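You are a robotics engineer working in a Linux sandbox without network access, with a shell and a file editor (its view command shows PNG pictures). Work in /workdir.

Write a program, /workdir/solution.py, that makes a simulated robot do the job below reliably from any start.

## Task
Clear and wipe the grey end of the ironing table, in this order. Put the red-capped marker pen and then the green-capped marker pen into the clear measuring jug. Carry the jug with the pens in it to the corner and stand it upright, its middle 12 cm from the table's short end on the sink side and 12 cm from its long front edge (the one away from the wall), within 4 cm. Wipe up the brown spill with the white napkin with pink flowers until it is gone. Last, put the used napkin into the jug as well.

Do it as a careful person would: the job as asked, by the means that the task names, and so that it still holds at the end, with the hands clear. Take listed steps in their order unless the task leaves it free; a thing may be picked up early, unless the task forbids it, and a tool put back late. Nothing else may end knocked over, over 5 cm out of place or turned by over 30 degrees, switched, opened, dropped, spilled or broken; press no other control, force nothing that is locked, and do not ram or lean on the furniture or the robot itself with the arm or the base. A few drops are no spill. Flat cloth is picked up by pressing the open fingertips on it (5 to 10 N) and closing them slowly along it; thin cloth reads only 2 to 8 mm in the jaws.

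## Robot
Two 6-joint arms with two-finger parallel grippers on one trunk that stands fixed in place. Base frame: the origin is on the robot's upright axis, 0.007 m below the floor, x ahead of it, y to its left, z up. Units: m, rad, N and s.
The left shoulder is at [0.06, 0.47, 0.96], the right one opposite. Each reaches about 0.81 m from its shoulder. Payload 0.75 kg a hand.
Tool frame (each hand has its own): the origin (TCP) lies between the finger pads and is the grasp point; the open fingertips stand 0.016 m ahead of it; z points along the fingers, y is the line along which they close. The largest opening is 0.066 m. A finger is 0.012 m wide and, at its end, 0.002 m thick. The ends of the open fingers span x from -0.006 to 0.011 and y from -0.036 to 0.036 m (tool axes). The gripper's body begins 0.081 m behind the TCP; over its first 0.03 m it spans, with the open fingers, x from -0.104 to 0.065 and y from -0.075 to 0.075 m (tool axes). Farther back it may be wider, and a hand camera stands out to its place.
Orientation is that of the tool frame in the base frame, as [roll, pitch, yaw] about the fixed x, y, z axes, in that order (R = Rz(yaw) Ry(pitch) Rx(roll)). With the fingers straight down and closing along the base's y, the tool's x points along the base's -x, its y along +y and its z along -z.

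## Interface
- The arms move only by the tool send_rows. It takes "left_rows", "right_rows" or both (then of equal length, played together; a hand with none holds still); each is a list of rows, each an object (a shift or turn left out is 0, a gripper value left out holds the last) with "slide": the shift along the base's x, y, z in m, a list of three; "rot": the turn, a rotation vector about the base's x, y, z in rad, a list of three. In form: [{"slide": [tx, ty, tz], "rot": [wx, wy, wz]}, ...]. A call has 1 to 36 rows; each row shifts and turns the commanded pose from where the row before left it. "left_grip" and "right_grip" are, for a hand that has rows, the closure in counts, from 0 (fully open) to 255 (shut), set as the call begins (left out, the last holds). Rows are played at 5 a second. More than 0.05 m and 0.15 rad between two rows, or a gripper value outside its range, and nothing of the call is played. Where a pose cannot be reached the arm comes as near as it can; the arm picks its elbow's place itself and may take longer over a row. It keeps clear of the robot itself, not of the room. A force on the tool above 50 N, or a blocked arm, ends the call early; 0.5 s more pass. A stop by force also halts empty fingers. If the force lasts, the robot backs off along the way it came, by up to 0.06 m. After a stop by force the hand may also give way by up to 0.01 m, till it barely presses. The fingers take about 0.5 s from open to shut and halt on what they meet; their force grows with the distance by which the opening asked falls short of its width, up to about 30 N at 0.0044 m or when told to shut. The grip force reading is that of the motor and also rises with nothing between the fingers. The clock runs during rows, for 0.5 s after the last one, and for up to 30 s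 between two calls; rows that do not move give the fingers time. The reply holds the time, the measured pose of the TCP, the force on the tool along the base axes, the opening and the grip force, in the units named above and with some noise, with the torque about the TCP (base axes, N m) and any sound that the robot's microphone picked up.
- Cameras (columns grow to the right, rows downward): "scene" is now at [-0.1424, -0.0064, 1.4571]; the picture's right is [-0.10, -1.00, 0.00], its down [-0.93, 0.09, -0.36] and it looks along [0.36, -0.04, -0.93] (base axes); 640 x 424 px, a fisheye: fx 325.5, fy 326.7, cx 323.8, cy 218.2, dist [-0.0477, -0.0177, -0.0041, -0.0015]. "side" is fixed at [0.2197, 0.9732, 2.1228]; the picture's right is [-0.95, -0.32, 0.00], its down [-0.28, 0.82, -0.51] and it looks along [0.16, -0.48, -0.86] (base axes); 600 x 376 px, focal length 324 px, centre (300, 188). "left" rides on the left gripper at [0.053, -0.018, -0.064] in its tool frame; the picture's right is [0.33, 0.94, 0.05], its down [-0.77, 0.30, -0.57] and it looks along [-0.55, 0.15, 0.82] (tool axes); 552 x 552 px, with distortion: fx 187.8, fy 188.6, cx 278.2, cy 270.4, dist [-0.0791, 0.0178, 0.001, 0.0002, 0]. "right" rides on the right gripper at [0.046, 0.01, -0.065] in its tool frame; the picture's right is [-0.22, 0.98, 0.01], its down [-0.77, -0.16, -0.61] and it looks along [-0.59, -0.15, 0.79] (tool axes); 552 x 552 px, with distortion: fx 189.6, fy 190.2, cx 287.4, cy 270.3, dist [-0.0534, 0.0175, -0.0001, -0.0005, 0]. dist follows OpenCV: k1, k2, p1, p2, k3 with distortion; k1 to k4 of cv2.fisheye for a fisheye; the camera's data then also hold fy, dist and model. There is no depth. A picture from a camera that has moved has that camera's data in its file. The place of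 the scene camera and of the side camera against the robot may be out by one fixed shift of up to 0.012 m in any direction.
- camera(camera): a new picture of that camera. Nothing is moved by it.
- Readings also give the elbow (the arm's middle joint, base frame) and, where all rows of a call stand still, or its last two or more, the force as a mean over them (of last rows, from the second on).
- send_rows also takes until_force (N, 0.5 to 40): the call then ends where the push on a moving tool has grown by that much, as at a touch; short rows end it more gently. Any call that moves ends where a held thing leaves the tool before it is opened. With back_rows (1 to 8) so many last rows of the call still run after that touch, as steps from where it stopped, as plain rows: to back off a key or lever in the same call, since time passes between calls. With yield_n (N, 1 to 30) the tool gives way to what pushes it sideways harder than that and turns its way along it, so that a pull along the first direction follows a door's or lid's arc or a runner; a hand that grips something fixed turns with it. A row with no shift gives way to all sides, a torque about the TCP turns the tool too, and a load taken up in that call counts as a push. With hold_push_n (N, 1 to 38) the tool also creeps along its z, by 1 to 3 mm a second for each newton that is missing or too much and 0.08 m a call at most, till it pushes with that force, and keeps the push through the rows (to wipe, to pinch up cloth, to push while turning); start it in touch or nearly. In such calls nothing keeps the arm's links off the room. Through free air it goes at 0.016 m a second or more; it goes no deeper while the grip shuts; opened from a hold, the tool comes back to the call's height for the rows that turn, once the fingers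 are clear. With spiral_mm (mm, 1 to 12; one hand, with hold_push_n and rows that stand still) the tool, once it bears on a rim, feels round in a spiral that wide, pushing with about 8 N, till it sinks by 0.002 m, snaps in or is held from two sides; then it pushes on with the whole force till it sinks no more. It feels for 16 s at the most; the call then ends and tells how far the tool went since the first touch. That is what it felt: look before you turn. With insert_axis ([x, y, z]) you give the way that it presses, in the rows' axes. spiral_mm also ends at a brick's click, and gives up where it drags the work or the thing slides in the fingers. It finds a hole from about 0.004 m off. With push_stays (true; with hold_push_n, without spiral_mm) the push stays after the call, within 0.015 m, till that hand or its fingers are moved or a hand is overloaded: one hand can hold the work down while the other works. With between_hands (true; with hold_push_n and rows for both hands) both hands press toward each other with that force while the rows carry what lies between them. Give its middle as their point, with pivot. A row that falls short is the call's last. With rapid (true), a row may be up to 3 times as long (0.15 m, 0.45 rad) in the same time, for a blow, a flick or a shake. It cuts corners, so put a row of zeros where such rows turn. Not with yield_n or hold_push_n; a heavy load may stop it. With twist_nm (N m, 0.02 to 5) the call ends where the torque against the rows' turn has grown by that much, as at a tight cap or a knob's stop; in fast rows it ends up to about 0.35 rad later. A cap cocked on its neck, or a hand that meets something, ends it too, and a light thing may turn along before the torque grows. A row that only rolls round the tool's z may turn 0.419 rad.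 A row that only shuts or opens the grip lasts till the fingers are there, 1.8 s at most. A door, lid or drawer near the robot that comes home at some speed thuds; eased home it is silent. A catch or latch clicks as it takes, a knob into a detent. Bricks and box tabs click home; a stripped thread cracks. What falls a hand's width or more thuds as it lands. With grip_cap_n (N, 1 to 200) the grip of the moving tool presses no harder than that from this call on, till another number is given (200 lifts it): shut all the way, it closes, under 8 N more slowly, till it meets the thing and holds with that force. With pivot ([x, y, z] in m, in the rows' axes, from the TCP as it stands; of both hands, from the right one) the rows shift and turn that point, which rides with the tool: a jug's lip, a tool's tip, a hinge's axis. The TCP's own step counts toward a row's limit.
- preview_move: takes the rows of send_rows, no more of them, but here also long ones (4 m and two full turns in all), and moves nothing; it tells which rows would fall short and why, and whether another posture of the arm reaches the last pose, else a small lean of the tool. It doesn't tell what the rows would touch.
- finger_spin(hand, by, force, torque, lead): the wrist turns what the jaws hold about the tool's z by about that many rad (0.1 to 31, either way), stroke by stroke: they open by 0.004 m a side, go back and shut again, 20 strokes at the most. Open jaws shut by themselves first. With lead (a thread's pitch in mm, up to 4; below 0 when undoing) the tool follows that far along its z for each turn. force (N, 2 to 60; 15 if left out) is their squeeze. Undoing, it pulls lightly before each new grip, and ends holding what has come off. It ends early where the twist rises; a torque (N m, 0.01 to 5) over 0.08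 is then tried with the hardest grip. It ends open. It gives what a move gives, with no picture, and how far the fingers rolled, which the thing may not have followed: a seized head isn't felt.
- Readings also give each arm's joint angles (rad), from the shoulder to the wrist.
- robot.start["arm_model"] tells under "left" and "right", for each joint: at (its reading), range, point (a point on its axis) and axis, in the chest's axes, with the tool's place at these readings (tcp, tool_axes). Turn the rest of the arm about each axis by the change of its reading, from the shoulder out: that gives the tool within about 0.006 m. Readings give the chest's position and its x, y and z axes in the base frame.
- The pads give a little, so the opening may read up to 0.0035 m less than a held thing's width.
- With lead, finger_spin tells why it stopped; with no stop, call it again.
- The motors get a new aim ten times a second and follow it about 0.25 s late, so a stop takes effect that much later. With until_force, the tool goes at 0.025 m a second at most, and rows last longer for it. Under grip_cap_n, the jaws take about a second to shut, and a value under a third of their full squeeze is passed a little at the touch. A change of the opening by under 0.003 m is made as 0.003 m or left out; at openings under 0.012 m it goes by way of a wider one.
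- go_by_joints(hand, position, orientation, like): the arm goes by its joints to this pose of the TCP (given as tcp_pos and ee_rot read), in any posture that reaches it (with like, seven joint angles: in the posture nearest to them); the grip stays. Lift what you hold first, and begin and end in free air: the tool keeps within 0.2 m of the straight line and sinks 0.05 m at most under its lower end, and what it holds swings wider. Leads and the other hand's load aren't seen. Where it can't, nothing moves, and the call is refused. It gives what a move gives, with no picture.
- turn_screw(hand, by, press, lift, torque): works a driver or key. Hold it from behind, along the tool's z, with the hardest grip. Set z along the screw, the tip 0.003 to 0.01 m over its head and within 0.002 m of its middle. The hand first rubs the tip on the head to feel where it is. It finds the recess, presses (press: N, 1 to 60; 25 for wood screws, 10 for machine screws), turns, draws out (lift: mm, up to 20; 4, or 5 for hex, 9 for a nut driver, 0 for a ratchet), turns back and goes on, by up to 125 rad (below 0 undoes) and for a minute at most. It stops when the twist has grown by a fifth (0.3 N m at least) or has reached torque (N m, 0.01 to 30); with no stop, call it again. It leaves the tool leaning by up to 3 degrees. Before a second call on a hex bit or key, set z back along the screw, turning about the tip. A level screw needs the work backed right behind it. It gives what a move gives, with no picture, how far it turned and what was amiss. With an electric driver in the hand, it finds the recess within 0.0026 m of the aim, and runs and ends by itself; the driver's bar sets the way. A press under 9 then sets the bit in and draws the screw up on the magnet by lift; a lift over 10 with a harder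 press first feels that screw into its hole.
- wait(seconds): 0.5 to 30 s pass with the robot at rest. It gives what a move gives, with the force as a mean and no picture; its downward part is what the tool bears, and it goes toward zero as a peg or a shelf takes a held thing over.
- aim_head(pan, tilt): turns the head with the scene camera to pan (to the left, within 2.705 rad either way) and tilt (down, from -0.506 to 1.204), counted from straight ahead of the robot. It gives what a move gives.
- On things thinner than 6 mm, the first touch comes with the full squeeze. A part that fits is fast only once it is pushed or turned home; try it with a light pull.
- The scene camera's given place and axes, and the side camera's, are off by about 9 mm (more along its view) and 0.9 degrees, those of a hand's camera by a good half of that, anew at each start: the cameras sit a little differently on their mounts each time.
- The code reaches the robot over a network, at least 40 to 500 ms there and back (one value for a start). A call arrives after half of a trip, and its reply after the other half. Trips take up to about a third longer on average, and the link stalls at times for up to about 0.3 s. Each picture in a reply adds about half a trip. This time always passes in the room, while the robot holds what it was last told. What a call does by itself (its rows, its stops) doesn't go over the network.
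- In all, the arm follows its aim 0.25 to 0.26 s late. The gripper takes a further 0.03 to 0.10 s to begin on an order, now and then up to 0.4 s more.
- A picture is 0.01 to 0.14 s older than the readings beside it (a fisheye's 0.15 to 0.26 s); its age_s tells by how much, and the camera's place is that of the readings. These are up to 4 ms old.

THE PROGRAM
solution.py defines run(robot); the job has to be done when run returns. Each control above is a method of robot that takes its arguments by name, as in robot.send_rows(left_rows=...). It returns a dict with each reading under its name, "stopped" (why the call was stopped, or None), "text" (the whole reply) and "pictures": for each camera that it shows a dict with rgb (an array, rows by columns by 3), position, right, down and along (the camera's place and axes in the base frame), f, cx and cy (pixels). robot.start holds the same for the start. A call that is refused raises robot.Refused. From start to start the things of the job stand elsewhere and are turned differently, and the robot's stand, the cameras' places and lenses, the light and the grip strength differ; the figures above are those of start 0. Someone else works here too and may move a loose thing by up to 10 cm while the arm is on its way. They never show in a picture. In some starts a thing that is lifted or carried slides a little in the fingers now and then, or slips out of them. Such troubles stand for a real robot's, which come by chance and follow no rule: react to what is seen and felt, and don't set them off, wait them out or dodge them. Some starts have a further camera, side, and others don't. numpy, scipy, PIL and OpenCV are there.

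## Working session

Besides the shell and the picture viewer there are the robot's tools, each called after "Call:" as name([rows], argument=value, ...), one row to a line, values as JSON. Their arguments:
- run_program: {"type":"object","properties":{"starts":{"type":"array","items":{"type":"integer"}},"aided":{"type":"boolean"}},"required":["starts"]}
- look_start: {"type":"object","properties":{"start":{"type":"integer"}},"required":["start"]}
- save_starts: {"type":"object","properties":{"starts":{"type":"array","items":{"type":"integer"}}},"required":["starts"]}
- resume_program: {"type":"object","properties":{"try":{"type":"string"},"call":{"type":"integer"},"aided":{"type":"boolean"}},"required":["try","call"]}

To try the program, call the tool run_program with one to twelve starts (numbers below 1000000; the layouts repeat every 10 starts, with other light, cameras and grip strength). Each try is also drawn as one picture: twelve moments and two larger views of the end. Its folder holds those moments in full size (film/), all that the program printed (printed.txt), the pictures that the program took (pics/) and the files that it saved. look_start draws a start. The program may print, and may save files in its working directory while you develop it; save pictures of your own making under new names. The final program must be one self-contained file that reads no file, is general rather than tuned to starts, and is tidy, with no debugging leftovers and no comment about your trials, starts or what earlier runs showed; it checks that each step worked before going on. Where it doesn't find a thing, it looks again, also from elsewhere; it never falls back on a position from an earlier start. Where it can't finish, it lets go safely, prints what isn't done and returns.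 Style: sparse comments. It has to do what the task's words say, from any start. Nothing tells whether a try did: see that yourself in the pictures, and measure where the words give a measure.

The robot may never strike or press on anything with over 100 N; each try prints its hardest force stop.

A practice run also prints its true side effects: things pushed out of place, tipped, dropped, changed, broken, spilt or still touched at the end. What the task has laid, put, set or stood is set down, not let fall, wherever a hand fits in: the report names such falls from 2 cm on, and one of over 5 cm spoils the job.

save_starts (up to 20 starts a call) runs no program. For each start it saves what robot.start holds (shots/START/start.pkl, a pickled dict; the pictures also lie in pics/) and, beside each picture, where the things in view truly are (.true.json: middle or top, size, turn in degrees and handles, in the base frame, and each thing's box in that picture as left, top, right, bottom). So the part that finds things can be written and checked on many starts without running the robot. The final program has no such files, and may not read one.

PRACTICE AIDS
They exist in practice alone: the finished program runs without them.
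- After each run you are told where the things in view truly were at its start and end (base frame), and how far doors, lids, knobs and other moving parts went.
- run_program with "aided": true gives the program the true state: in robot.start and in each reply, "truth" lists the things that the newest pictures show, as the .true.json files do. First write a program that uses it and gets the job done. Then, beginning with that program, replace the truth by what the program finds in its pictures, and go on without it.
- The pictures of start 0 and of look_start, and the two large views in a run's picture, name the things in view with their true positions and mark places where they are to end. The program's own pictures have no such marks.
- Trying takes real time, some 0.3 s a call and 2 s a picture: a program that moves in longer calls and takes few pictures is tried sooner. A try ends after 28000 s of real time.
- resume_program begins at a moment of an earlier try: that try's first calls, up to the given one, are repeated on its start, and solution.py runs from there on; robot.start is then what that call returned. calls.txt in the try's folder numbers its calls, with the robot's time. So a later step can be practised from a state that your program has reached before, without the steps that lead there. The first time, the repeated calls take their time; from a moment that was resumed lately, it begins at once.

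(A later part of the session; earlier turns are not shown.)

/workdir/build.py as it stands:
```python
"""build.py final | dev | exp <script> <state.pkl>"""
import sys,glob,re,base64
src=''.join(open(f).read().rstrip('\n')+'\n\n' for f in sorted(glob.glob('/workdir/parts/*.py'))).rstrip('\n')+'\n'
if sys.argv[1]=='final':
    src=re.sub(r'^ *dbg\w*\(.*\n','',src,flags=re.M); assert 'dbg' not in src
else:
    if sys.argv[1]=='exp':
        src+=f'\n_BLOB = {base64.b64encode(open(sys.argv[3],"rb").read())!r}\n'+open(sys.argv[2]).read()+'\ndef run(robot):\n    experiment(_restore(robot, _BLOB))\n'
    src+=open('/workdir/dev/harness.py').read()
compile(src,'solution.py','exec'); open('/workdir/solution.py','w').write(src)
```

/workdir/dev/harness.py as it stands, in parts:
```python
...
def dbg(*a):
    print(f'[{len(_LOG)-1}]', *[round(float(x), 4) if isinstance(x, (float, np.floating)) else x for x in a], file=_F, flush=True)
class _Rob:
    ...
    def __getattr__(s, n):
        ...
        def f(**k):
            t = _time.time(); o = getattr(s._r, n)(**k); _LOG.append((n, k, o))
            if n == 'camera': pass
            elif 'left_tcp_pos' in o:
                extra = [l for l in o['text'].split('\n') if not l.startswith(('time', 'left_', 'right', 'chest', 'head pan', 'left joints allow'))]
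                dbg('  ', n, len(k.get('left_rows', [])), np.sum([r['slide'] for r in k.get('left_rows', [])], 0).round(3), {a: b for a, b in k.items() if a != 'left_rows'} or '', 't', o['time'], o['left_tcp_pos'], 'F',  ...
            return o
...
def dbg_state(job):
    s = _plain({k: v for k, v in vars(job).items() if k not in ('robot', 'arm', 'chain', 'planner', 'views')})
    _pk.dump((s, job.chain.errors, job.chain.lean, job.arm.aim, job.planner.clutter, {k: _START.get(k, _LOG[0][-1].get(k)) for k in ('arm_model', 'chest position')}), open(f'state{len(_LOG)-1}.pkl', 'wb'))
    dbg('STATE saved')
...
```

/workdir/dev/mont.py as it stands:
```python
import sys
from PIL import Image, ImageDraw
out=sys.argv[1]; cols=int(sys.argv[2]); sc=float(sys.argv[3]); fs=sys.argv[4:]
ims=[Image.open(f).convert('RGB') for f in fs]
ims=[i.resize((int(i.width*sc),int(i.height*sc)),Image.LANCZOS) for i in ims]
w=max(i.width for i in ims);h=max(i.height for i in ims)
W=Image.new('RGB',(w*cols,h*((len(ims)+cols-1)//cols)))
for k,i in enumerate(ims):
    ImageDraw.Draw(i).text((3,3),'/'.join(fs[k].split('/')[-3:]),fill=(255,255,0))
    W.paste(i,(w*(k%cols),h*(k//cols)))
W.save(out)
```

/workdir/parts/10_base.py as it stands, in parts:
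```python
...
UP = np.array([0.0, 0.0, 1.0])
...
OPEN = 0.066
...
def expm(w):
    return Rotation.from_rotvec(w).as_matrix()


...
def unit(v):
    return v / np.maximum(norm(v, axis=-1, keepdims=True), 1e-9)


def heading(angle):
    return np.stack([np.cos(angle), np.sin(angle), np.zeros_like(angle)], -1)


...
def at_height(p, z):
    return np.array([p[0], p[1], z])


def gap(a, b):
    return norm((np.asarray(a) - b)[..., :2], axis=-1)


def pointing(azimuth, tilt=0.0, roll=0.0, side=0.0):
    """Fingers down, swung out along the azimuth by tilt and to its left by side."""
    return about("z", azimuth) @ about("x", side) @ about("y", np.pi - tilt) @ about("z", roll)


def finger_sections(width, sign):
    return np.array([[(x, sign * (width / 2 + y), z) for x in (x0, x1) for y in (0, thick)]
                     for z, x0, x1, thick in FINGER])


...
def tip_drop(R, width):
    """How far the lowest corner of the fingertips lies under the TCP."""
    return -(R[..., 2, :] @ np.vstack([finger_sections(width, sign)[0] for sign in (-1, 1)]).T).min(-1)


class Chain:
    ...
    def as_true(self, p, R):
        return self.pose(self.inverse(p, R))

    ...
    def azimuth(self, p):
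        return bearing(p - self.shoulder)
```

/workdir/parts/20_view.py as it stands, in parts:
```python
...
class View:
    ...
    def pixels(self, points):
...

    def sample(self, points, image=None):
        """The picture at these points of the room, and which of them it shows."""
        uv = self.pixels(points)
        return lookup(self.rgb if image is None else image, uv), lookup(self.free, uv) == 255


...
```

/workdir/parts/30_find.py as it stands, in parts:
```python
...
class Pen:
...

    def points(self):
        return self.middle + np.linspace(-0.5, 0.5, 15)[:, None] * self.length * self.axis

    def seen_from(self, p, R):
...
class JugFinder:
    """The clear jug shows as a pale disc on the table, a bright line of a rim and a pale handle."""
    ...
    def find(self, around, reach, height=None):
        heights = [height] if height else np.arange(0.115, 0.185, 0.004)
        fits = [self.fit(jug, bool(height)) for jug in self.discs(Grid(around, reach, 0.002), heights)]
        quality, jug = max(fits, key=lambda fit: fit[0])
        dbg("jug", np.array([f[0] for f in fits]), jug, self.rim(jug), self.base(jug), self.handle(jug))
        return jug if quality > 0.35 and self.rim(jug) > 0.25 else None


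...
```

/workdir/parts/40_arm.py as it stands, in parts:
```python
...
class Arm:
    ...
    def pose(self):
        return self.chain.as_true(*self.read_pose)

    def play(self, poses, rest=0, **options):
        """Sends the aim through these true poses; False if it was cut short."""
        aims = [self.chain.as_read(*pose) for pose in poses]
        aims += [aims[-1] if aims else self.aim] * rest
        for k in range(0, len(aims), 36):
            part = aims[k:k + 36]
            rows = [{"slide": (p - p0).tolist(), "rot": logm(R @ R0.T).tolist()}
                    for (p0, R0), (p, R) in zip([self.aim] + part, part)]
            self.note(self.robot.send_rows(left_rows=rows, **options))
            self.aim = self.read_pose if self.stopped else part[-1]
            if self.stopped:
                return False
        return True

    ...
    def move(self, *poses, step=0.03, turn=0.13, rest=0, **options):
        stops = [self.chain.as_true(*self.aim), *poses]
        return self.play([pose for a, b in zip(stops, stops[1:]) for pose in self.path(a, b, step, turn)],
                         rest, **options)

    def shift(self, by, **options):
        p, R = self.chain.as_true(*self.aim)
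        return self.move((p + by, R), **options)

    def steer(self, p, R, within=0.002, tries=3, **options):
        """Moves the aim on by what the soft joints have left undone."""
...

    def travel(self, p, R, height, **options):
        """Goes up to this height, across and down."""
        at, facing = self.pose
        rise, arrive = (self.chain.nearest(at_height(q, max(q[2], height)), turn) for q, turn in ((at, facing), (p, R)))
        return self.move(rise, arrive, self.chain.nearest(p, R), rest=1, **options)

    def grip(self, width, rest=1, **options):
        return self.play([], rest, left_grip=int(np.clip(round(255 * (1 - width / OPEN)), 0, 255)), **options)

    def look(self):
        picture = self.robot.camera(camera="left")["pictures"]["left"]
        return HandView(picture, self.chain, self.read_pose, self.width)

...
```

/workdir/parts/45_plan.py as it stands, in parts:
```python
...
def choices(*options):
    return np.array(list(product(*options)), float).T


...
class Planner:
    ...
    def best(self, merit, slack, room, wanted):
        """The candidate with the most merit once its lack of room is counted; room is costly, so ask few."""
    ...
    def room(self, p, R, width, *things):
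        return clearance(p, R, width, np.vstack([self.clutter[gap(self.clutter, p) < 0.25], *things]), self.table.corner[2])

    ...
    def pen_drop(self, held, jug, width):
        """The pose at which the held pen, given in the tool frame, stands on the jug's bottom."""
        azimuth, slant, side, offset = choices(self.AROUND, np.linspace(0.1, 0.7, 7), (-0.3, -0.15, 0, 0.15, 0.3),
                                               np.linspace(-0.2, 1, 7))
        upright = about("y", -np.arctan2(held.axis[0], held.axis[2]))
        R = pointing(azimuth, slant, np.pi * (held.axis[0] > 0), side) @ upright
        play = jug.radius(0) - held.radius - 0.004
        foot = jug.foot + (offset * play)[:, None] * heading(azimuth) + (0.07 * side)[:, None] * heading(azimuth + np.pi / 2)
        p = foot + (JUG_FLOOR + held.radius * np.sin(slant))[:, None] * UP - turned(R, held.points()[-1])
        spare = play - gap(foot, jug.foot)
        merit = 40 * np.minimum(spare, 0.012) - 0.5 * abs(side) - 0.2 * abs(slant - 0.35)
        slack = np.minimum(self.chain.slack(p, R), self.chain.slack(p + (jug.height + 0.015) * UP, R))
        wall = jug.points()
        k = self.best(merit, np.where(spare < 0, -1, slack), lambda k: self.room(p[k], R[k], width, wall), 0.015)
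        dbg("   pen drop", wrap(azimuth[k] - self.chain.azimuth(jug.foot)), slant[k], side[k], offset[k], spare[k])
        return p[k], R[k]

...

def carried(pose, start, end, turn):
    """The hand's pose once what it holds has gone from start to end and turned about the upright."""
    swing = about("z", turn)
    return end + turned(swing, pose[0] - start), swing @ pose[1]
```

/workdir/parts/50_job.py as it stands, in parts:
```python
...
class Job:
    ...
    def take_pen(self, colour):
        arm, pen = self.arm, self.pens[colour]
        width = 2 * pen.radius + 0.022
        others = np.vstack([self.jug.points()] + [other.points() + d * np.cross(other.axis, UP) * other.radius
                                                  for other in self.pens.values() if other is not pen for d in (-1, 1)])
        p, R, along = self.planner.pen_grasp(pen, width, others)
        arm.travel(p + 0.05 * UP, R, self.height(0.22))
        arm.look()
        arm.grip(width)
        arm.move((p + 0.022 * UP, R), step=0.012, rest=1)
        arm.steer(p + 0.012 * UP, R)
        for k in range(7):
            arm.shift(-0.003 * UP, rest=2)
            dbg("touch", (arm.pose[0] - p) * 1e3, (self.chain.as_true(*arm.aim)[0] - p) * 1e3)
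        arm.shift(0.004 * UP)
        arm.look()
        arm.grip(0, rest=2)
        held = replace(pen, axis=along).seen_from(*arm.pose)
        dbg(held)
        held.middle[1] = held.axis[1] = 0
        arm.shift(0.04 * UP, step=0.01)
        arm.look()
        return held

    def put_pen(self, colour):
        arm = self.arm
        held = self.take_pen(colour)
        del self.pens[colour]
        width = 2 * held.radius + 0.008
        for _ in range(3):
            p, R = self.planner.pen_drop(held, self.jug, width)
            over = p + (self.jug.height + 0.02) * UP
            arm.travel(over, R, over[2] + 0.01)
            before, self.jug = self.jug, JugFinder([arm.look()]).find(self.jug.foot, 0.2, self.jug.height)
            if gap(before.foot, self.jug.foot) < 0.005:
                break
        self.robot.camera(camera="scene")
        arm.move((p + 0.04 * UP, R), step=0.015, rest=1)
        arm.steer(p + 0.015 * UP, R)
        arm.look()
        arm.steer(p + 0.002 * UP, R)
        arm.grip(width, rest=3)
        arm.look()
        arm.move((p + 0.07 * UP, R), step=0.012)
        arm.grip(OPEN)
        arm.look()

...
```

View /workdir/dev/m.png

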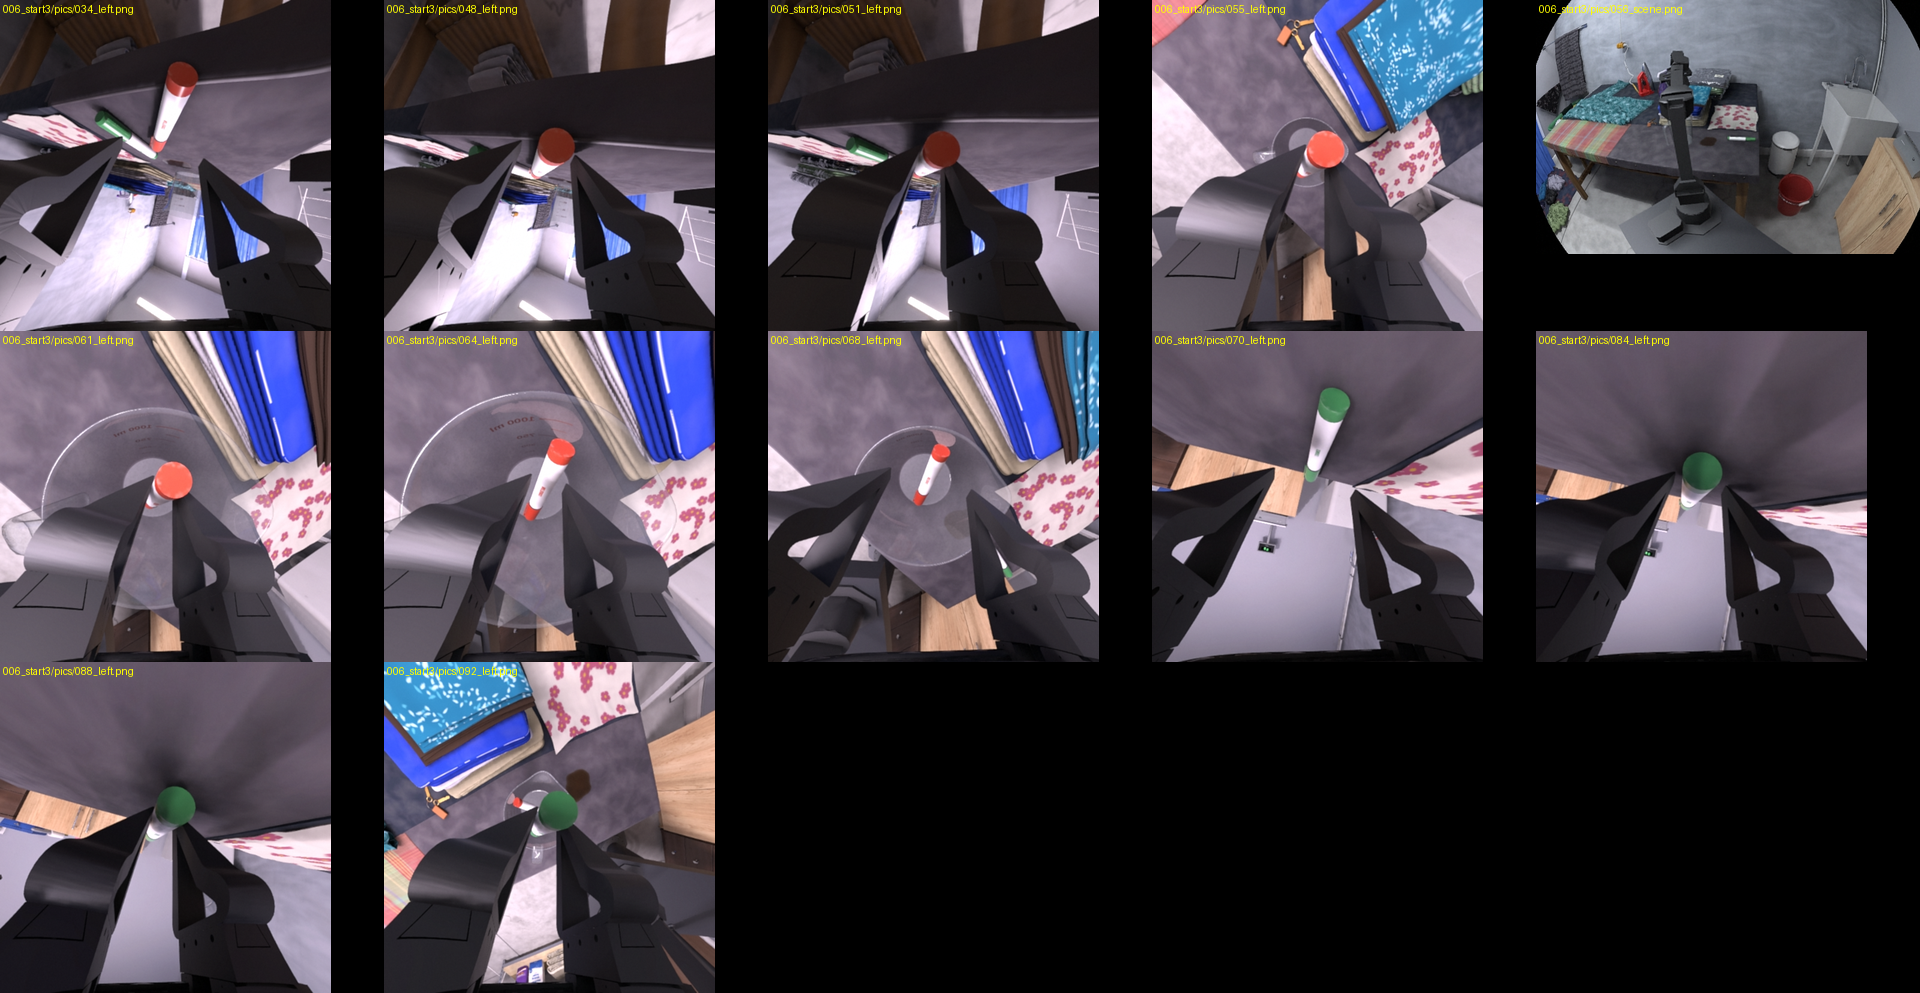

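```bash
cd /workdir && python - <<'E'
s=open('parts/20_view.py').read()
s=s.replace('''    def sample(self''','''    def hide(self, points):
        cv2.fillConvexPoly(self.free, cv2.convexHull(self.pixels(points).astype(np.int32)), 0)
        return self

    def sample(self''',1)
open('parts/20_view.py','w').write(s)
s=open('parts/30_find.py').read()
s=s.replace('''    def points(self):
        return self.middle + np.linspace(-0.5, 0.5, 15)[:, None] * self.length * self.axis
''','''    def line(self, start=-0.5, end=0.5):
        return self.middle + np.linspace(start, end, 15)[:, None] * self.length * self.axis

    def points(self, margin=0.0):
        across = np.linalg.svd(self.axis[None])[2][1]
        ring = expm(np.outer(np.arange(8) * np.pi / 4, self.axis)) @ across
        return (self.line()[:, None] + (self.radius + margin) * ring).reshape(-1, 3)
''',1)
open('parts/30_find.py','w').write(s)
s=open('parts/45_plan.py').read()
s=s.replace("held.points()[-1]","held.line()[-1]")
open('parts/45_plan.py','w').write(s)
s=open('parts/10_base.py').read()
s=s.replace('''def finger_sections''','''def straightened(R):
    """The nearest orientation with the fingers straight down."""
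    return expm(unit(np.cross(UP, R[:, 2])) * np.arccos(min(1, -R[2, 2]))) @ R


def finger_sections''',1)
open('parts/10_base.py','w').write(s)
s=open('parts/50_job.py').read()
s=s.replace('''[other.points() + d * np.cross(other.axis, UP) * other.radius
                                                  for other in self.pens.values() if other is not pen for d in (-1, 1)])''','''[other.points() for other in self.pens.values() if other is not pen])''')
s=s.replace('''            arm.travel(over, R, over[2] + 0.01)
            before, self.jug = self.jug, JugFinder([arm.look()]).find(self.jug.foot, 0.2, self.jug.height)
            if gap(before.foot, self.jug.foot) < 0.005:
                break
        self.robot.camera(camera="scene")
''','''            arm.travel(over, straightened(R), over[2] + 0.01)
            view = arm.look().hide(arm.pose[0] + held.points(0.003) @ arm.pose[1].T)
            jug = JugFinder([view]).find(self.jug.foot, 0.2, self.jug.height)
            if gap(jug.foot, self.jug.foot) < 0.005:
                break
            self.jug = jug
        arm.move((over, R), rest=1)
''')
s=s.replace('''        for k in range(7):
            arm.shift(-0.003 * UP, rest=2)
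            dbg("touch", (arm.pose[0] - p) * 1e3, (self.chain.as_true(*arm.aim)[0] - p) * 1e3)
        arm.shift(0.004 * UP)
        arm.look()
''','''        arm.touch_down(0.022)
        dbg("touch", (arm.pose[0] - p) * 1e3, (self.chain.as_true(*arm.aim)[0] - p) * 1e3)
''')
s=s.replace("arm.steer(p + 0.012 * UP, R)","arm.steer(p + 0.010 * UP, R)").replace("        arm.shift(0.04 * UP, step=0.01)\n        arm.look()\n","        arm.shift(0.06 * UP, step=0.015)\n")
open('parts/50_job.py','w').write(s)
s=open('parts/40_arm.py').read()
s=s.replace('''    def travel(self''','''    def touch_down(self, most, step=0.004):
        """Sinks in steps until the hand no longer follows."""
        for _ in range(int(np.ceil(most / step))):
            height = self.pose[0][2]
            if not self.shift(-step * UP, rest=1) or height - self.pose[0][2] < 0.25 * step:
                return True
        return False

    def travel(self''',1)
open('parts/40_arm.py','w').write(s)
E
python build.py dev
```

```text
(no output)
```

Call:
run_program(starts=[0,2,7], aided=true)

```text
start 0: the program ran to its end; ended at 175 s after 103 calls; force stops 0; side effects: none; picture: runs/007_start0/film.png
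truly, at the start (base frame, m): marker pen middle [0.552, 0.609, 0.763], turned 153.0 degrees; measuring jug middle [0.417, 0.865, 0.821], turned -51.0 degrees; marker pen middle [0.605, 0.69, 0.763], turned 152.0 degrees; grey table corner top [0.457, 0.706, 0.755], turned -51.0 degrees; flowered napkin middle [0.754, 0.829, 0.755], its own corners [[0.557, 0.841, 0.755], [0.727, 0.646, 0.756], [0.932, 0.814, 0.755], [0.762, 1.009, 0.755]], 100% lying open; lint roller middle [0.61, -0.519, 0.857], turned -31.0 degrees; grimy old sponge middle [0.634, -0.671, 0.847]; small brass cash box key middle [0.414, -0.825, 0.861], turned -51.0 degrees; cash box lock middle [0.43, -0.84, 0.86], turned to -0.0 degrees (shut 0.0, open 90.0)
truly, at the end (base frame, m): marker pen middle [0.627, 0.627, 0.762], turned 150.0 degrees; measuring jug middle [0.52, 0.596, 0.821], turned -52.0 degrees; marker pen middle [0.532, 0.604, 0.818], turned -1.0 degrees; grey table corner top [0.457, 0.706, 0.755], turned -51.0 degrees; flowered napkin middle [0.754, 0.829, 0.755], its own corners [[0.557, 0.841, 0.755], [0.727, 0.646, 0.756], [0.932, 0.814, 0.755], [0.762, 1.009, 0.755]], 100% lying open; lint roller middle [0.61, -0.519, 0.857], turned -31.0 degrees; grimy old sponge middle [0.634, -0.671, 0.847]; small brass cash box key middle [0.414, -0.825, 0.861], turned -51.0 degrees; cash box lock middle [0.43, -0.84, 0.86], turned to -0.0 degrees (shut 0.0, open 90.0)
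truly, parts that move: cash box lock turns from 0 (shut) to 90 (open) degrees: -0 at the start, -0 to -0 on the way, -0 at the end; left brass key turns from -60 (shut) to 60 (open) degrees: -60 at the start, -60 to -60 on the way, -60 at the end; right brass key turns from -60 (shut) to 60 (open) degrees: -60 at the start, -60 to -60 on the way, -60 at the end

start 2: the program crashed; ended at 126 s after 66 calls; force stops 0; side effects: marker is still touched; picture: runs/007_start2/film.png
truly, at the start (base frame, m): marker pen middle [0.509, 0.711, 0.825], turned 164.0 degrees; measuring jug middle [0.288, 1.013, 0.897], turned -152.0 degrees; marker pen middle [0.562, 0.805, 0.825], turned 146.0 degrees; grey table corner top [0.376, 0.834, 0.815], turned -49.0 degrees; flowered napkin middle [0.694, 0.985, 0.816], its own corners [[0.477, 0.987, 0.816], [0.675, 0.783, 0.816], [0.89, 0.978, 0.816], [0.693, 1.182, 0.816]], 100% lying open; lint roller middle [0.61, -0.497, 0.928], turned -29.0 degrees; small brass cash box key middle [0.404, -0.832, 0.937], turned -49.0 degrees
truly, at the end (base frame, m): marker pen middle [0.303, 1.029, 0.896], turned 75.0 degrees; measuring jug middle [0.288, 1.013, 0.897], turned -152.0 degrees; marker pen middle [0.233, 0.846, 1.097], turned 80.0 degrees; grey table corner top [0.376, 0.834, 0.815], turned -49.0 degrees; flowered napkin middle [0.694, 0.985, 0.816], its own corners [[0.477, 0.987, 0.816], [0.675, 0.783, 0.816], [0.89, 0.978, 0.816], [0.693, 1.182, 0.816]], 100% lying open; lint roller middle [0.61, -0.497, 0.928], turned -29.0 degrees; small brass cash box key middle [0.404, -0.832, 0.937], turned -49.0 degrees
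truly, parts that move: left brass key turns from -60 (shut) to 60 (open) degrees: -60 at the start, -60 to -60 on the way, -60 at the end; right brass key turns from -60 (shut) to 60 (open) degrees: -60 at the start, -60 to -60 on the way, -60 at the end
Traceback (most recent call last):
  File "solution.py", line 1131, in run
    _run(_Rob(robot))
    ~~~~^^^^^^^^^^^^^
  File "solution.py", line 1104, in run
    job.put_pen("green")
    ~~~~~~~~~~~^^^^^^^^^
  File "solution.py", line 1052, in put_pen
    if gap(jug.foot, self.jug.foot) < 0.005:
           ^^^^^^^^
AttributeError: 'NoneType' object has no attribute 'foot'

start 7: the program ran to its end; ended at 193 s after 103 calls; force stops 0; side effects: none; picture: runs/007_start7/film.png
truly, at the start (base frame, m): marker pen middle [0.477, 0.626, 0.739], turned -45.0 degrees; measuring jug middle [0.258, 0.898, 0.804], turned 133.0 degrees; marker pen middle [0.5, 0.732, 0.739], turned 157.0 degrees; grey table corner top [0.352, 0.73, 0.73], turned -43.0 degrees; flowered napkin middle [0.623, 0.89, 0.731], its own corners [[0.43, 0.875, 0.731], [0.622, 0.709, 0.731], [0.798, 0.9, 0.731], [0.606, 1.066, 0.731]], 100% lying open; lint roller middle [0.668, -0.436, 0.831], turned -23.0 degrees; grimy old sponge middle [0.712, -0.581, 0.821]; cash box lid middle [0.584, -0.822, 0.881], turned to -0.0 degrees (shut 0.0, open 105.0)
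truly, at the end (base frame, m): marker pen middle [0.441, 0.647, 0.79], turned -118.0 degrees; measuring jug middle [0.413, 0.639, 0.804], turned -137.0 degrees; marker pen middle [0.427, 0.632, 0.792], turned -3.0 degrees; grey table corner top [0.352, 0.73, 0.73], turned -43.0 degrees; flowered napkin middle [0.623, 0.89, 0.731], its own corners [[0.43, 0.875, 0.731], [0.622, 0.709, 0.731], [0.798, 0.9, 0.731], [0.606, 1.066, 0.731]], 100% lying open; lint roller middle [0.668, -0.436, 0.831], turned -23.0 degrees; grimy old sponge middle [0.712, -0.581, 0.821]; cash box lid middle [0.584, -0.822, 0.881], turned to -0.0 degrees (shut 0.0, open 105.0)
truly, parts that move: cash box lid turns from 0 (shut) to 105 (open) degrees: -0 at the start, -0 to -0 on the way, -0 at the end; left brass key turns from -60 (shut) to 60 (open) degrees: -60 at the start, -60 to -60 on the way, -60 at the end; right brass key turns from -60 (shut) to 60 (open) degrees: -60 at the start, -60 to -60 on the way, -60 at the end
```

```bash
cd /workdir && grep -v "clutter\|plan" runs/007_start7/dbg.txt | awk -F'[][]' '$2>=76' | sed 's/np.float64//g; s/send_rows//' | cut -c1-150; grep touch runs/007_start*/dbg.txt | head -12 | cut -c1-100 | grep -v "\[9\|\[8"; ls runs/007_start*/state*; python dev/mont.py dev/m.png 5 0.5 $(ls runs/007_start0/pics/*left.png | sed -n 13,14p) $(ls runs/007_start2/pics/*.png | tail -1) $(ls runs/007_start7/pics/*left.png | tail -7)
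```

```text
[76]     8 [ 0.05  -0.021  0.005]  t 149.7 [0.2822, 0.8632, 0.9504] F [12.4, 15.0, 1.1] w 0.0654 0.2  
[77] jug [0.6624 0.251  0.1406] Jug(foot=array([0.2707, 0.879 , 0.7292]), height=(0.14633826355451407), yaw=(2.269991793728491)) 0.7769 0.476 0.5917
[77]    jug carry -1.0955 0.0 0.0 1.6
[78]     9 [ 0.041  0.023 -0.043]  t 152.9 [0.3237, 0.8859, 0.9235] F [4.5, 4.5, 6.1] w 0.0654 0.2  
[79] jug [0.6588 0.1906 0.214 ] Jug(foot=array([0.2704, 0.879 , 0.7292]), height=(0.14633826355451407), yaw=(2.2551495251176044)) 0.809 0.4954 0.0
[80]     1 [0. 0. 0.] {'left_grip': 162} t 155.0 [0.3236, 0.8857, 0.9218] F [0.3, -0.3, 4.8] w 0.0242 0.1  
[81]     3 [ 0.    -0.    -0.018]  t 156.3 [0.3243, 0.8857, 0.9055] F [4.1, 4.0, 6.5] w 0.0242 0.1  
[82]     5 [-0.   -0.   -0.04]  t 158.1 [0.3237, 0.8849, 0.8664] F [3.0, 4.3, 6.0] w 0.0242 0.1  
[83]     2 [0. 0. 0.] {'left_grip': 255} t 159.4 [0.324, 0.885, 0.8663] F [2.7, 4.6, 6.8] w 0.0034 20.9  
[85]     6 [-0.   -0.    0.05]  t 161.6 [0.3201, 0.8812, 0.8892] F [-1.0, -2.7, -12.3] w 0.0034 21.0  
[88]     25 [ 0.094 -0.179  0.002]  t 167.9 [0.4143, 0.708, 0.901] F [17.2, 12.4, -2.1] w 0.0034 21.0  
[89]     4 [ 0.    -0.    -0.025]  t 169.5 [0.416, 0.7077, 0.8903] F [5.7, 5.2, 2.1] w 0.0034 21.1  
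[90]     3 [ 0.002 -0.002 -0.017]  t 170.8 [0.4183, 0.7059, 0.8771] F [4.6, 2.2, 4.9] w 0.0034 21.7  
[91]     2 [-0.001 -0.    -0.004]  t 172.1 [0.4175, 0.7054, 0.8743] F [3.7, 1.8, 5.4] w 0.0034 21.1  
[92]     3 [ 0.    -0.    -0.003]  t 173.4 [0.4176, 0.7054, 0.8713] F [3.9, 2.7, 5.5] w 0.0034 21.0  
[92] touch [-0.1095 -0.4455  5.9311] [ 0.8722 -1.6414  1.3561]
[93]     3 [ 0.    -0.    -0.003]  t 174.7 [0.418, 0.7059, 0.8679] F [3.1, 1.1, 5.1] w 0.0034 21.2  
[93] touch [0.2675 0.0727 2.5286] [ 0.8722 -1.6414 -1.6439]
[94]     3 [ 0.    -0.    -0.003]  t 176.1 [0.4181, 0.7065, 0.8666] F [0.6, 1.2, 6.4] w 0.0034 21.1  
[94] touch [0.37   0.7042 1.2343] [ 0.8722 -1.6414 -4.6439]
[95]     3 [ 0.    -0.    -0.003]  t 177.3 [0.4187, 0.7071, 0.8659] F [4.6, 4.4, 9.8] w 0.0034 20.8  
[95] touch [0.9653 1.3187 0.529 ] [ 0.8722 -1.6414 -7.6439]
[96]     3 [ 0.    -0.    -0.003]  t 178.7 [0.4197, 0.7079, 0.865] F [4.5, 4.4, 13.5] w 0.0034 20.6  
[96] touch [ 1.9533  2.1367 -0.3833] [  0.8722  -1.6414 -10.6439]
[97]     2 [0. 0. 0.] {'left_grip': 162} t 180.9 [0.4195, 0.7082, 0.865] F [-4.6, -2.0, -0.4] w 0.0245 0.1  
[98]     7 [-0.001  0.     0.075]  t 183.0 [0.4139, 0.7028, 0.9143] F [-2.5, -1.4, -9.1] w 0.0245 0.1  
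[99]     1 [0. 0. 0.] {'left_grip': 0} t 184.6 [0.4142, 0.7035, 0.9162] F [3.6, 2.6, -5.5] w 0.066 0.0  
[100]     25 [-0.028 -0.041  0.03 ]  t 190.3 [0.3899, 0.664, 0.9516] F [12.4, 11.4, 0.0] w 0.066 0.0  
[102]     9 [ 0.028 -0.047  0.005]  t 193.1 [0.4172, 0.6181, 0.9581] F [15.3, 4.5, 1.1] w 0.066 0.0  
[103] jug [0.6115 0.2499 0.1968] Jug(foot=array([0.4232, 0.6431, 0.7292]), height=(0.14633826355451407), yaw=(3.9394073859305294)) 0.6668 0.4742 0.909
[103] goal [0.4208 0.6411 0.7292] [0.4232 0.6431 0.7292]
[103] STATE saved
runs/007_start0/dbg.txt:[34] touch [ 0.2004 -0.541   8.0905] [4.5858 0.0408 7.0764]
runs/007_start0/dbg.txt:[57] touch [-0.5589 -0.2425 -0.4842] [ 2.5511 -0.9908 -6.1628]
runs/007_start2/dbg.txt:[35] touch [0.6245 0.6028 0.2682] [  2.1183  -1.0495 -10.1931]
runs/007_start2/dbg.txt:[62] touch [ 0.8907  0.6081 -0.7982] [ 3.8296 -0.2681 -5.9204]
runs/007_start7/dbg.txt:[36] touch [ 1.2924  0.0734 -0.6241] [ 5.261   1.918  -7.3724]
runs/007_start7/dbg.txt:[59] touch [-1.6391 -2.0923 -0.6553] [ 0.703  -1.6142 -4.5575]
runs/007_start0/state103.pkl
runs/007_start7/state103.pkl
```

View /workdir/dev/m.png

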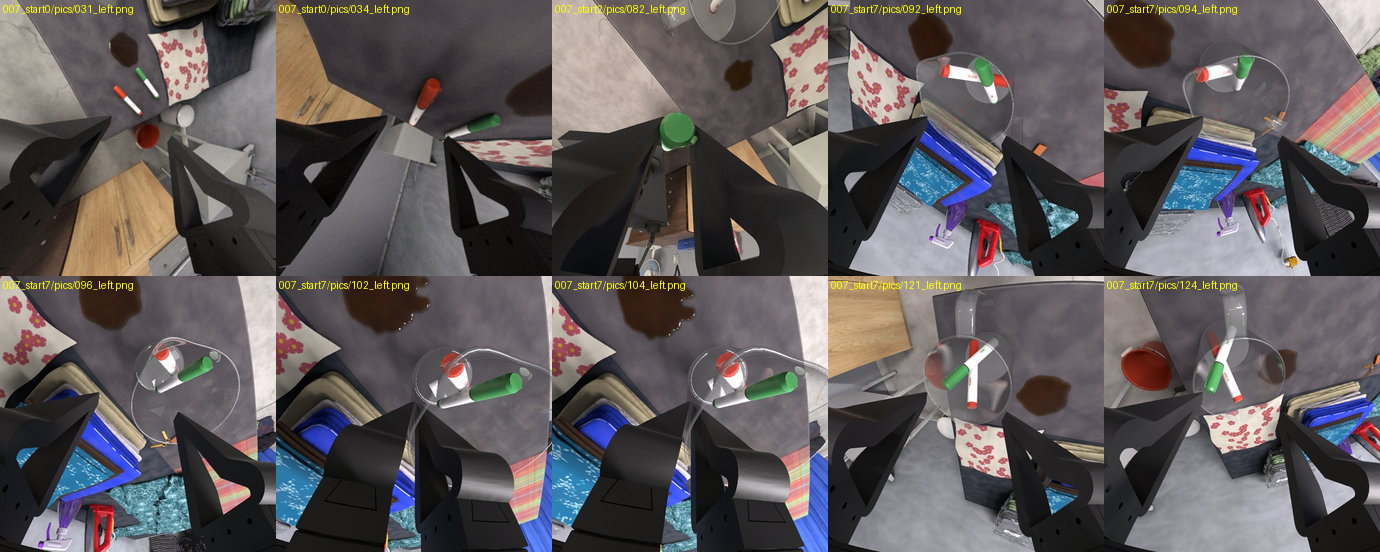

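```bash
cd /workdir && python - <<'E'
s=open('parts/45_plan.py').read()
s=s.replace('''

def carried(''','''
    def cloth_pinch(self, cloth, wanted, others):
        """Both fingertips level on the cloth, as near to the wanted point as the arm reaches."""
        spots = cloth[::max(1, len(cloth) // 300)]
        which, swing, tilt = choices(range(len(spots)), (-0.6, -0.3, 0, 0.3, 0.6), np.linspace(0, 0.6, 5))
        spots = spots[which.astype(int)]
        R = pointing(self.chain.azimuth(spots) + swing, tilt)
        p = spots + (self.table.corner[2] - spots[:, 2] + tip_drop(R, OPEN))[:, None] * UP
        on_cloth = np.max([cKDTree(cloth).query(spots + d)[0] for d in
                           (0.045 * R[:, :, 1], -0.045 * R[:, :, 1], *0.025 * heading(np.arange(4) * np.pi / 2))], 0)
        merit = -10 * gap(spots, wanted) - 2 * tilt**2 - 0.2 * abs(swing) - 60 * np.maximum(on_cloth - 0.003, 0)
        slack = np.minimum(self.chain.slack(p, R), self.chain.slack(p + 0.03 * UP, R)) - 0.05
        k = self.best(merit, slack, lambda k: self.room(p[k], R[k], OPEN, others), 0.015)
        dbg("   cloth pinch", gap(spots[k], wanted), gap(spots[k], self.chain.shoulder), swing[k], tilt[k], on_cloth[k])
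        return p[k], R[k]


def carried(''',1)
open('parts/45_plan.py','w').write(s)
s=open('dev/harness.py').read()
s=s.replace("dbg('  ', n, len(","dbg('  ', n.replace('send_rows', ''), len(")
s+='''
def dbg_shots(job, cams=('scene', 'side')):
    for c in cams:
        try: o = job.robot.camera(camera=c)
        except job.robot.Refused: continue
        for t in o.get('truth') or []:
            if 'napkin' in t['name'] and c == cams[0]: dbg('   NAP', t.get('centre'), t.get('own_corners'), t.get('top_z'), t.get('lies_open'))
'''
open('dev/harness.py','w').write(s)
E
cat > dev/e1.py <<'E'
def experiment(job):
    arm=job.arm
    p,R=job.planner.cloth_pinch(job.napkin,job.napkin.mean(0),job.jug.points())
    arm.travel(p+0.05*UP,R,job.height(0.22))
    arm.steer(p+0.015*UP,R)
    for k in range(6):
        arm.shift(-0.003*UP,rest=2); dbg("touch", (arm.pose[0] - p) * 1e3, (job.chain.as_true(*arm.aim)[0] - p) * 1e3)
    arm.look()
    for w in (0.055,0.044,0.033,0.022,0.012,0): arm.grip(w)
    arm.look()
    arm.shift(0.07*UP,step=0.015); arm.look(); dbg_shots(job)
    q=job.spill.mean(0)
    arm.travel(at_height(q,job.height(0.33)),pointing(job.chain.azimuth(q),0.4),job.height(0.33)); arm.look(); dbg_shots(job)
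    dbg_state(job)
E
python build.py exp dev/e1.py runs/007_start7/state103.pkl; tail -3 runs/007_start7/calls.txt | cut -c1-200
```

```text
101 190.5 s camera
102 193.1 s send_rows
103 193.3 s camera
```

Call:
resume_program(try="007_start7", call=103, aided=true)

```text
start 7: the program ran to its end; ended at 230 s after 26 calls; force stops 0; side effects: napkin is still touched; napkin was laid on the spill, not wiped over it; picture: runs/008_start7/film.png
truly, at the start (base frame, m): marker pen middle [0.477, 0.626, 0.739], turned -45.0 degrees; measuring jug middle [0.258, 0.898, 0.804], turned 133.0 degrees; marker pen middle [0.5, 0.732, 0.739], turned 157.0 degrees; grey table corner top [0.352, 0.73, 0.73], turned -43.0 degrees; flowered napkin middle [0.623, 0.89, 0.731], its own corners [[0.43, 0.875, 0.731], [0.622, 0.709, 0.731], [0.798, 0.9, 0.731], [0.606, 1.066, 0.731]], 100% lying open; lint roller middle [0.668, -0.436, 0.831], turned -23.0 degrees; grimy old sponge middle [0.712, -0.581, 0.821]; cash box lid middle [0.584, -0.822, 0.881], turned to -0.0 degrees (shut 0.0, open 105.0)
truly, at the end (base frame, m): marker pen middle [0.441, 0.647, 0.79], turned -118.0 degrees; measuring jug middle [0.413, 0.639, 0.804], turned -137.0 degrees; marker pen middle [0.427, 0.632, 0.792], turned -3.0 degrees; grey table corner top [0.352, 0.73, 0.73], turned -43.0 degrees; flowered napkin middle [0.393, 0.797, 0.963], its own corners [[0.368, 0.736, 0.912], [0.379, 0.709, 0.917], [0.405, 0.838, 0.863], [0.366, 0.847, 0.87]], 20% lying open; lint roller middle [0.668, -0.436, 0.831], turned -23.0 degrees; folded teal batik headscarf middle [0.464, 1.101, 0.839], its own corners [[0.315, 1.087, 0.84], [0.32, 1.084, 0.841], [0.323,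 1.086, 0.843], [0.324, 1.092, 0.844]], 27% lying open; folded brown cloth middle [0.457, 1.105, 0.833], its own corners [[0.295, 1.087, 0.833], [0.301, 1.084, 0.835], [0.304, 1.086, 0.837], [0.305, 1.093, 0.838]], 27% lying open; folded blue jersey middle [0.424, 1.109, 0.811]; grimy old sponge middle [0.712, -0.581, 0.821]; folded white shirt middle [0.426, 1.116, 0.774]; cash box lid middle [0.584, -0.822, 0.881], turned to -0.0 degrees (shut 0.0, open 105.0); folded beige trousers middle [0.431, 1.104, 0.743]
truly, parts that move: cash box lid turns from 0 (shut) to 105 (open) degrees: -0 at the start, -0 to -0 on the way, -0 at the end
```

```bash
cd /workdir && cut -c1-150 runs/008_start7/dbg.txt | grep -v "touch\|NAP"; grep touch runs/008_start7/dbg.txt | tail -3; python dev/mont.py dev/m.png 4 0.7 $(ls runs/008_start7/pics/*.png | tail -8); ls runs/008_start7/film
```

```text
[1]    wait 0 0.0 {'seconds': 0.5} t 194.6 [0.4173, 0.6183, 0.9578] F [16.1, 4.3, 1.4] w 0.066 0.1  
[1]    plan -0.7477 slack 0.0136 room 0.0397
[1]    cloth pinch 0.037 0.6607 0.0 0.45 0.001
[2]     18 [ 0.178  0.244 -0.162]  t 198.9 [0.5915, 0.8596, 0.7968] F [-18.1, -13.8, 4.4] w 0.066 0.2  
[3]     4 [ 0.005  0.001 -0.03 ]  t 200.5 [0.5949, 0.8606, 0.7653] F [-23.8, -16.1, 6.2] w 0.066 0.0  
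[4]     2 [ 0.002 -0.     0.001]  t 201.6 [0.5965, 0.8615, 0.7666] F [-26.8, -18.1, 4.4] w 0.066 0.0  
[5]     3 [ 0.    -0.    -0.003]  t 202.9 [0.5985, 0.8618, 0.7652] F [4.7, 4.1, 3.8] w 0.066 0.0  
[6]     3 [ 0.    -0.    -0.003]  t 204.2 [0.5982, 0.8616, 0.7632] F [-9.0, -6.1, 4.7] w 0.066 0.0  
[7]     3 [ 0.    -0.    -0.003]  t 205.5 [0.5992, 0.8624, 0.7627] F [1.4, 1.4, 5.1] w 0.066 0.0  
[8]     3 [ 0.    -0.    -0.003]  t 206.9 [0.599, 0.862, 0.7596] F [-1.9, -0.7, 5.0] w 0.066 0.1  
[9]     3 [ 0.    -0.    -0.003]  t 208.2 [0.5991, 0.8619, 0.7569] F [-0.8, 0.7, 5.2] w 0.066 0.0  
[10]     3 [ 0.    -0.    -0.003]  t 209.5 [0.5979, 0.8611, 0.7518] F [-17.6, -11.4, 6.8] w 0.066 0.2  
[12]     1 [0. 0. 0.] {'left_grip': 43} t 211.5 [0.5985, 0.8608, 0.7517] F [-24.1, -17.6, 6.3] w 0.0552 0.1  
[13]     1 [0. 0. 0.] {'left_grip': 85} t 212.6 [0.5988, 0.8612, 0.7518] F [-21.1, -15.9, 7.1] w 0.0428 0.5  
[14]     1 [0. 0. 0.] {'left_grip': 128} t 213.7 [0.5986, 0.8616, 0.7519] F [-10.4, -5.9, 4.7] w 0.0329 0.6  
[15]     1 [0. 0. 0.] {'left_grip': 170} t 215.2 [0.5987, 0.8614, 0.7518] F [-7.4, -6.1, 5.3] w 0.022 0.4  
[16]     1 [0. 0. 0.] {'left_grip': 209} t 216.3 [0.5991, 0.8613, 0.752] F [-4.4, -2.8, 6.0] w 0.0105 3.2  
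[17]     1 [0. 0. 0.] {'left_grip': 255} t 222.1 [0.599, 0.8615, 0.752] F [-12.5, -6.9, 6.2] w 0.0022 2.6  
[19]     5 [-0.001  0.     0.07 ]  t 224.2 [0.5927, 0.8576, 0.7872] F [-3.0, -2.8, -8.4] w 0.0022 2.4  
[23]     17 [-0.218 -0.071  0.237]  t 229.2 [0.3869, 0.7922, 1.0496] F [14.8, 12.7, 5.5] w 0.0022 2.1  
[26] STATE saved
[8] touch [2.3373 1.56   8.0141] [6.4097 1.0893 8.91  ]
[9] touch [2.4183 1.4731 5.3212] [6.4097 1.0893 5.91  ]
[10] touch [1.1764 0.68   0.2307] [6.4097 1.0893 2.91  ]
00_0s.png
01_10s.png
02_30s.png
03_70s.png
04_91s.png
05_104s.png
06_131s.png
07_147s.png
08_177s.png
09_200s.png
10_225s.png
11_230s.png
```

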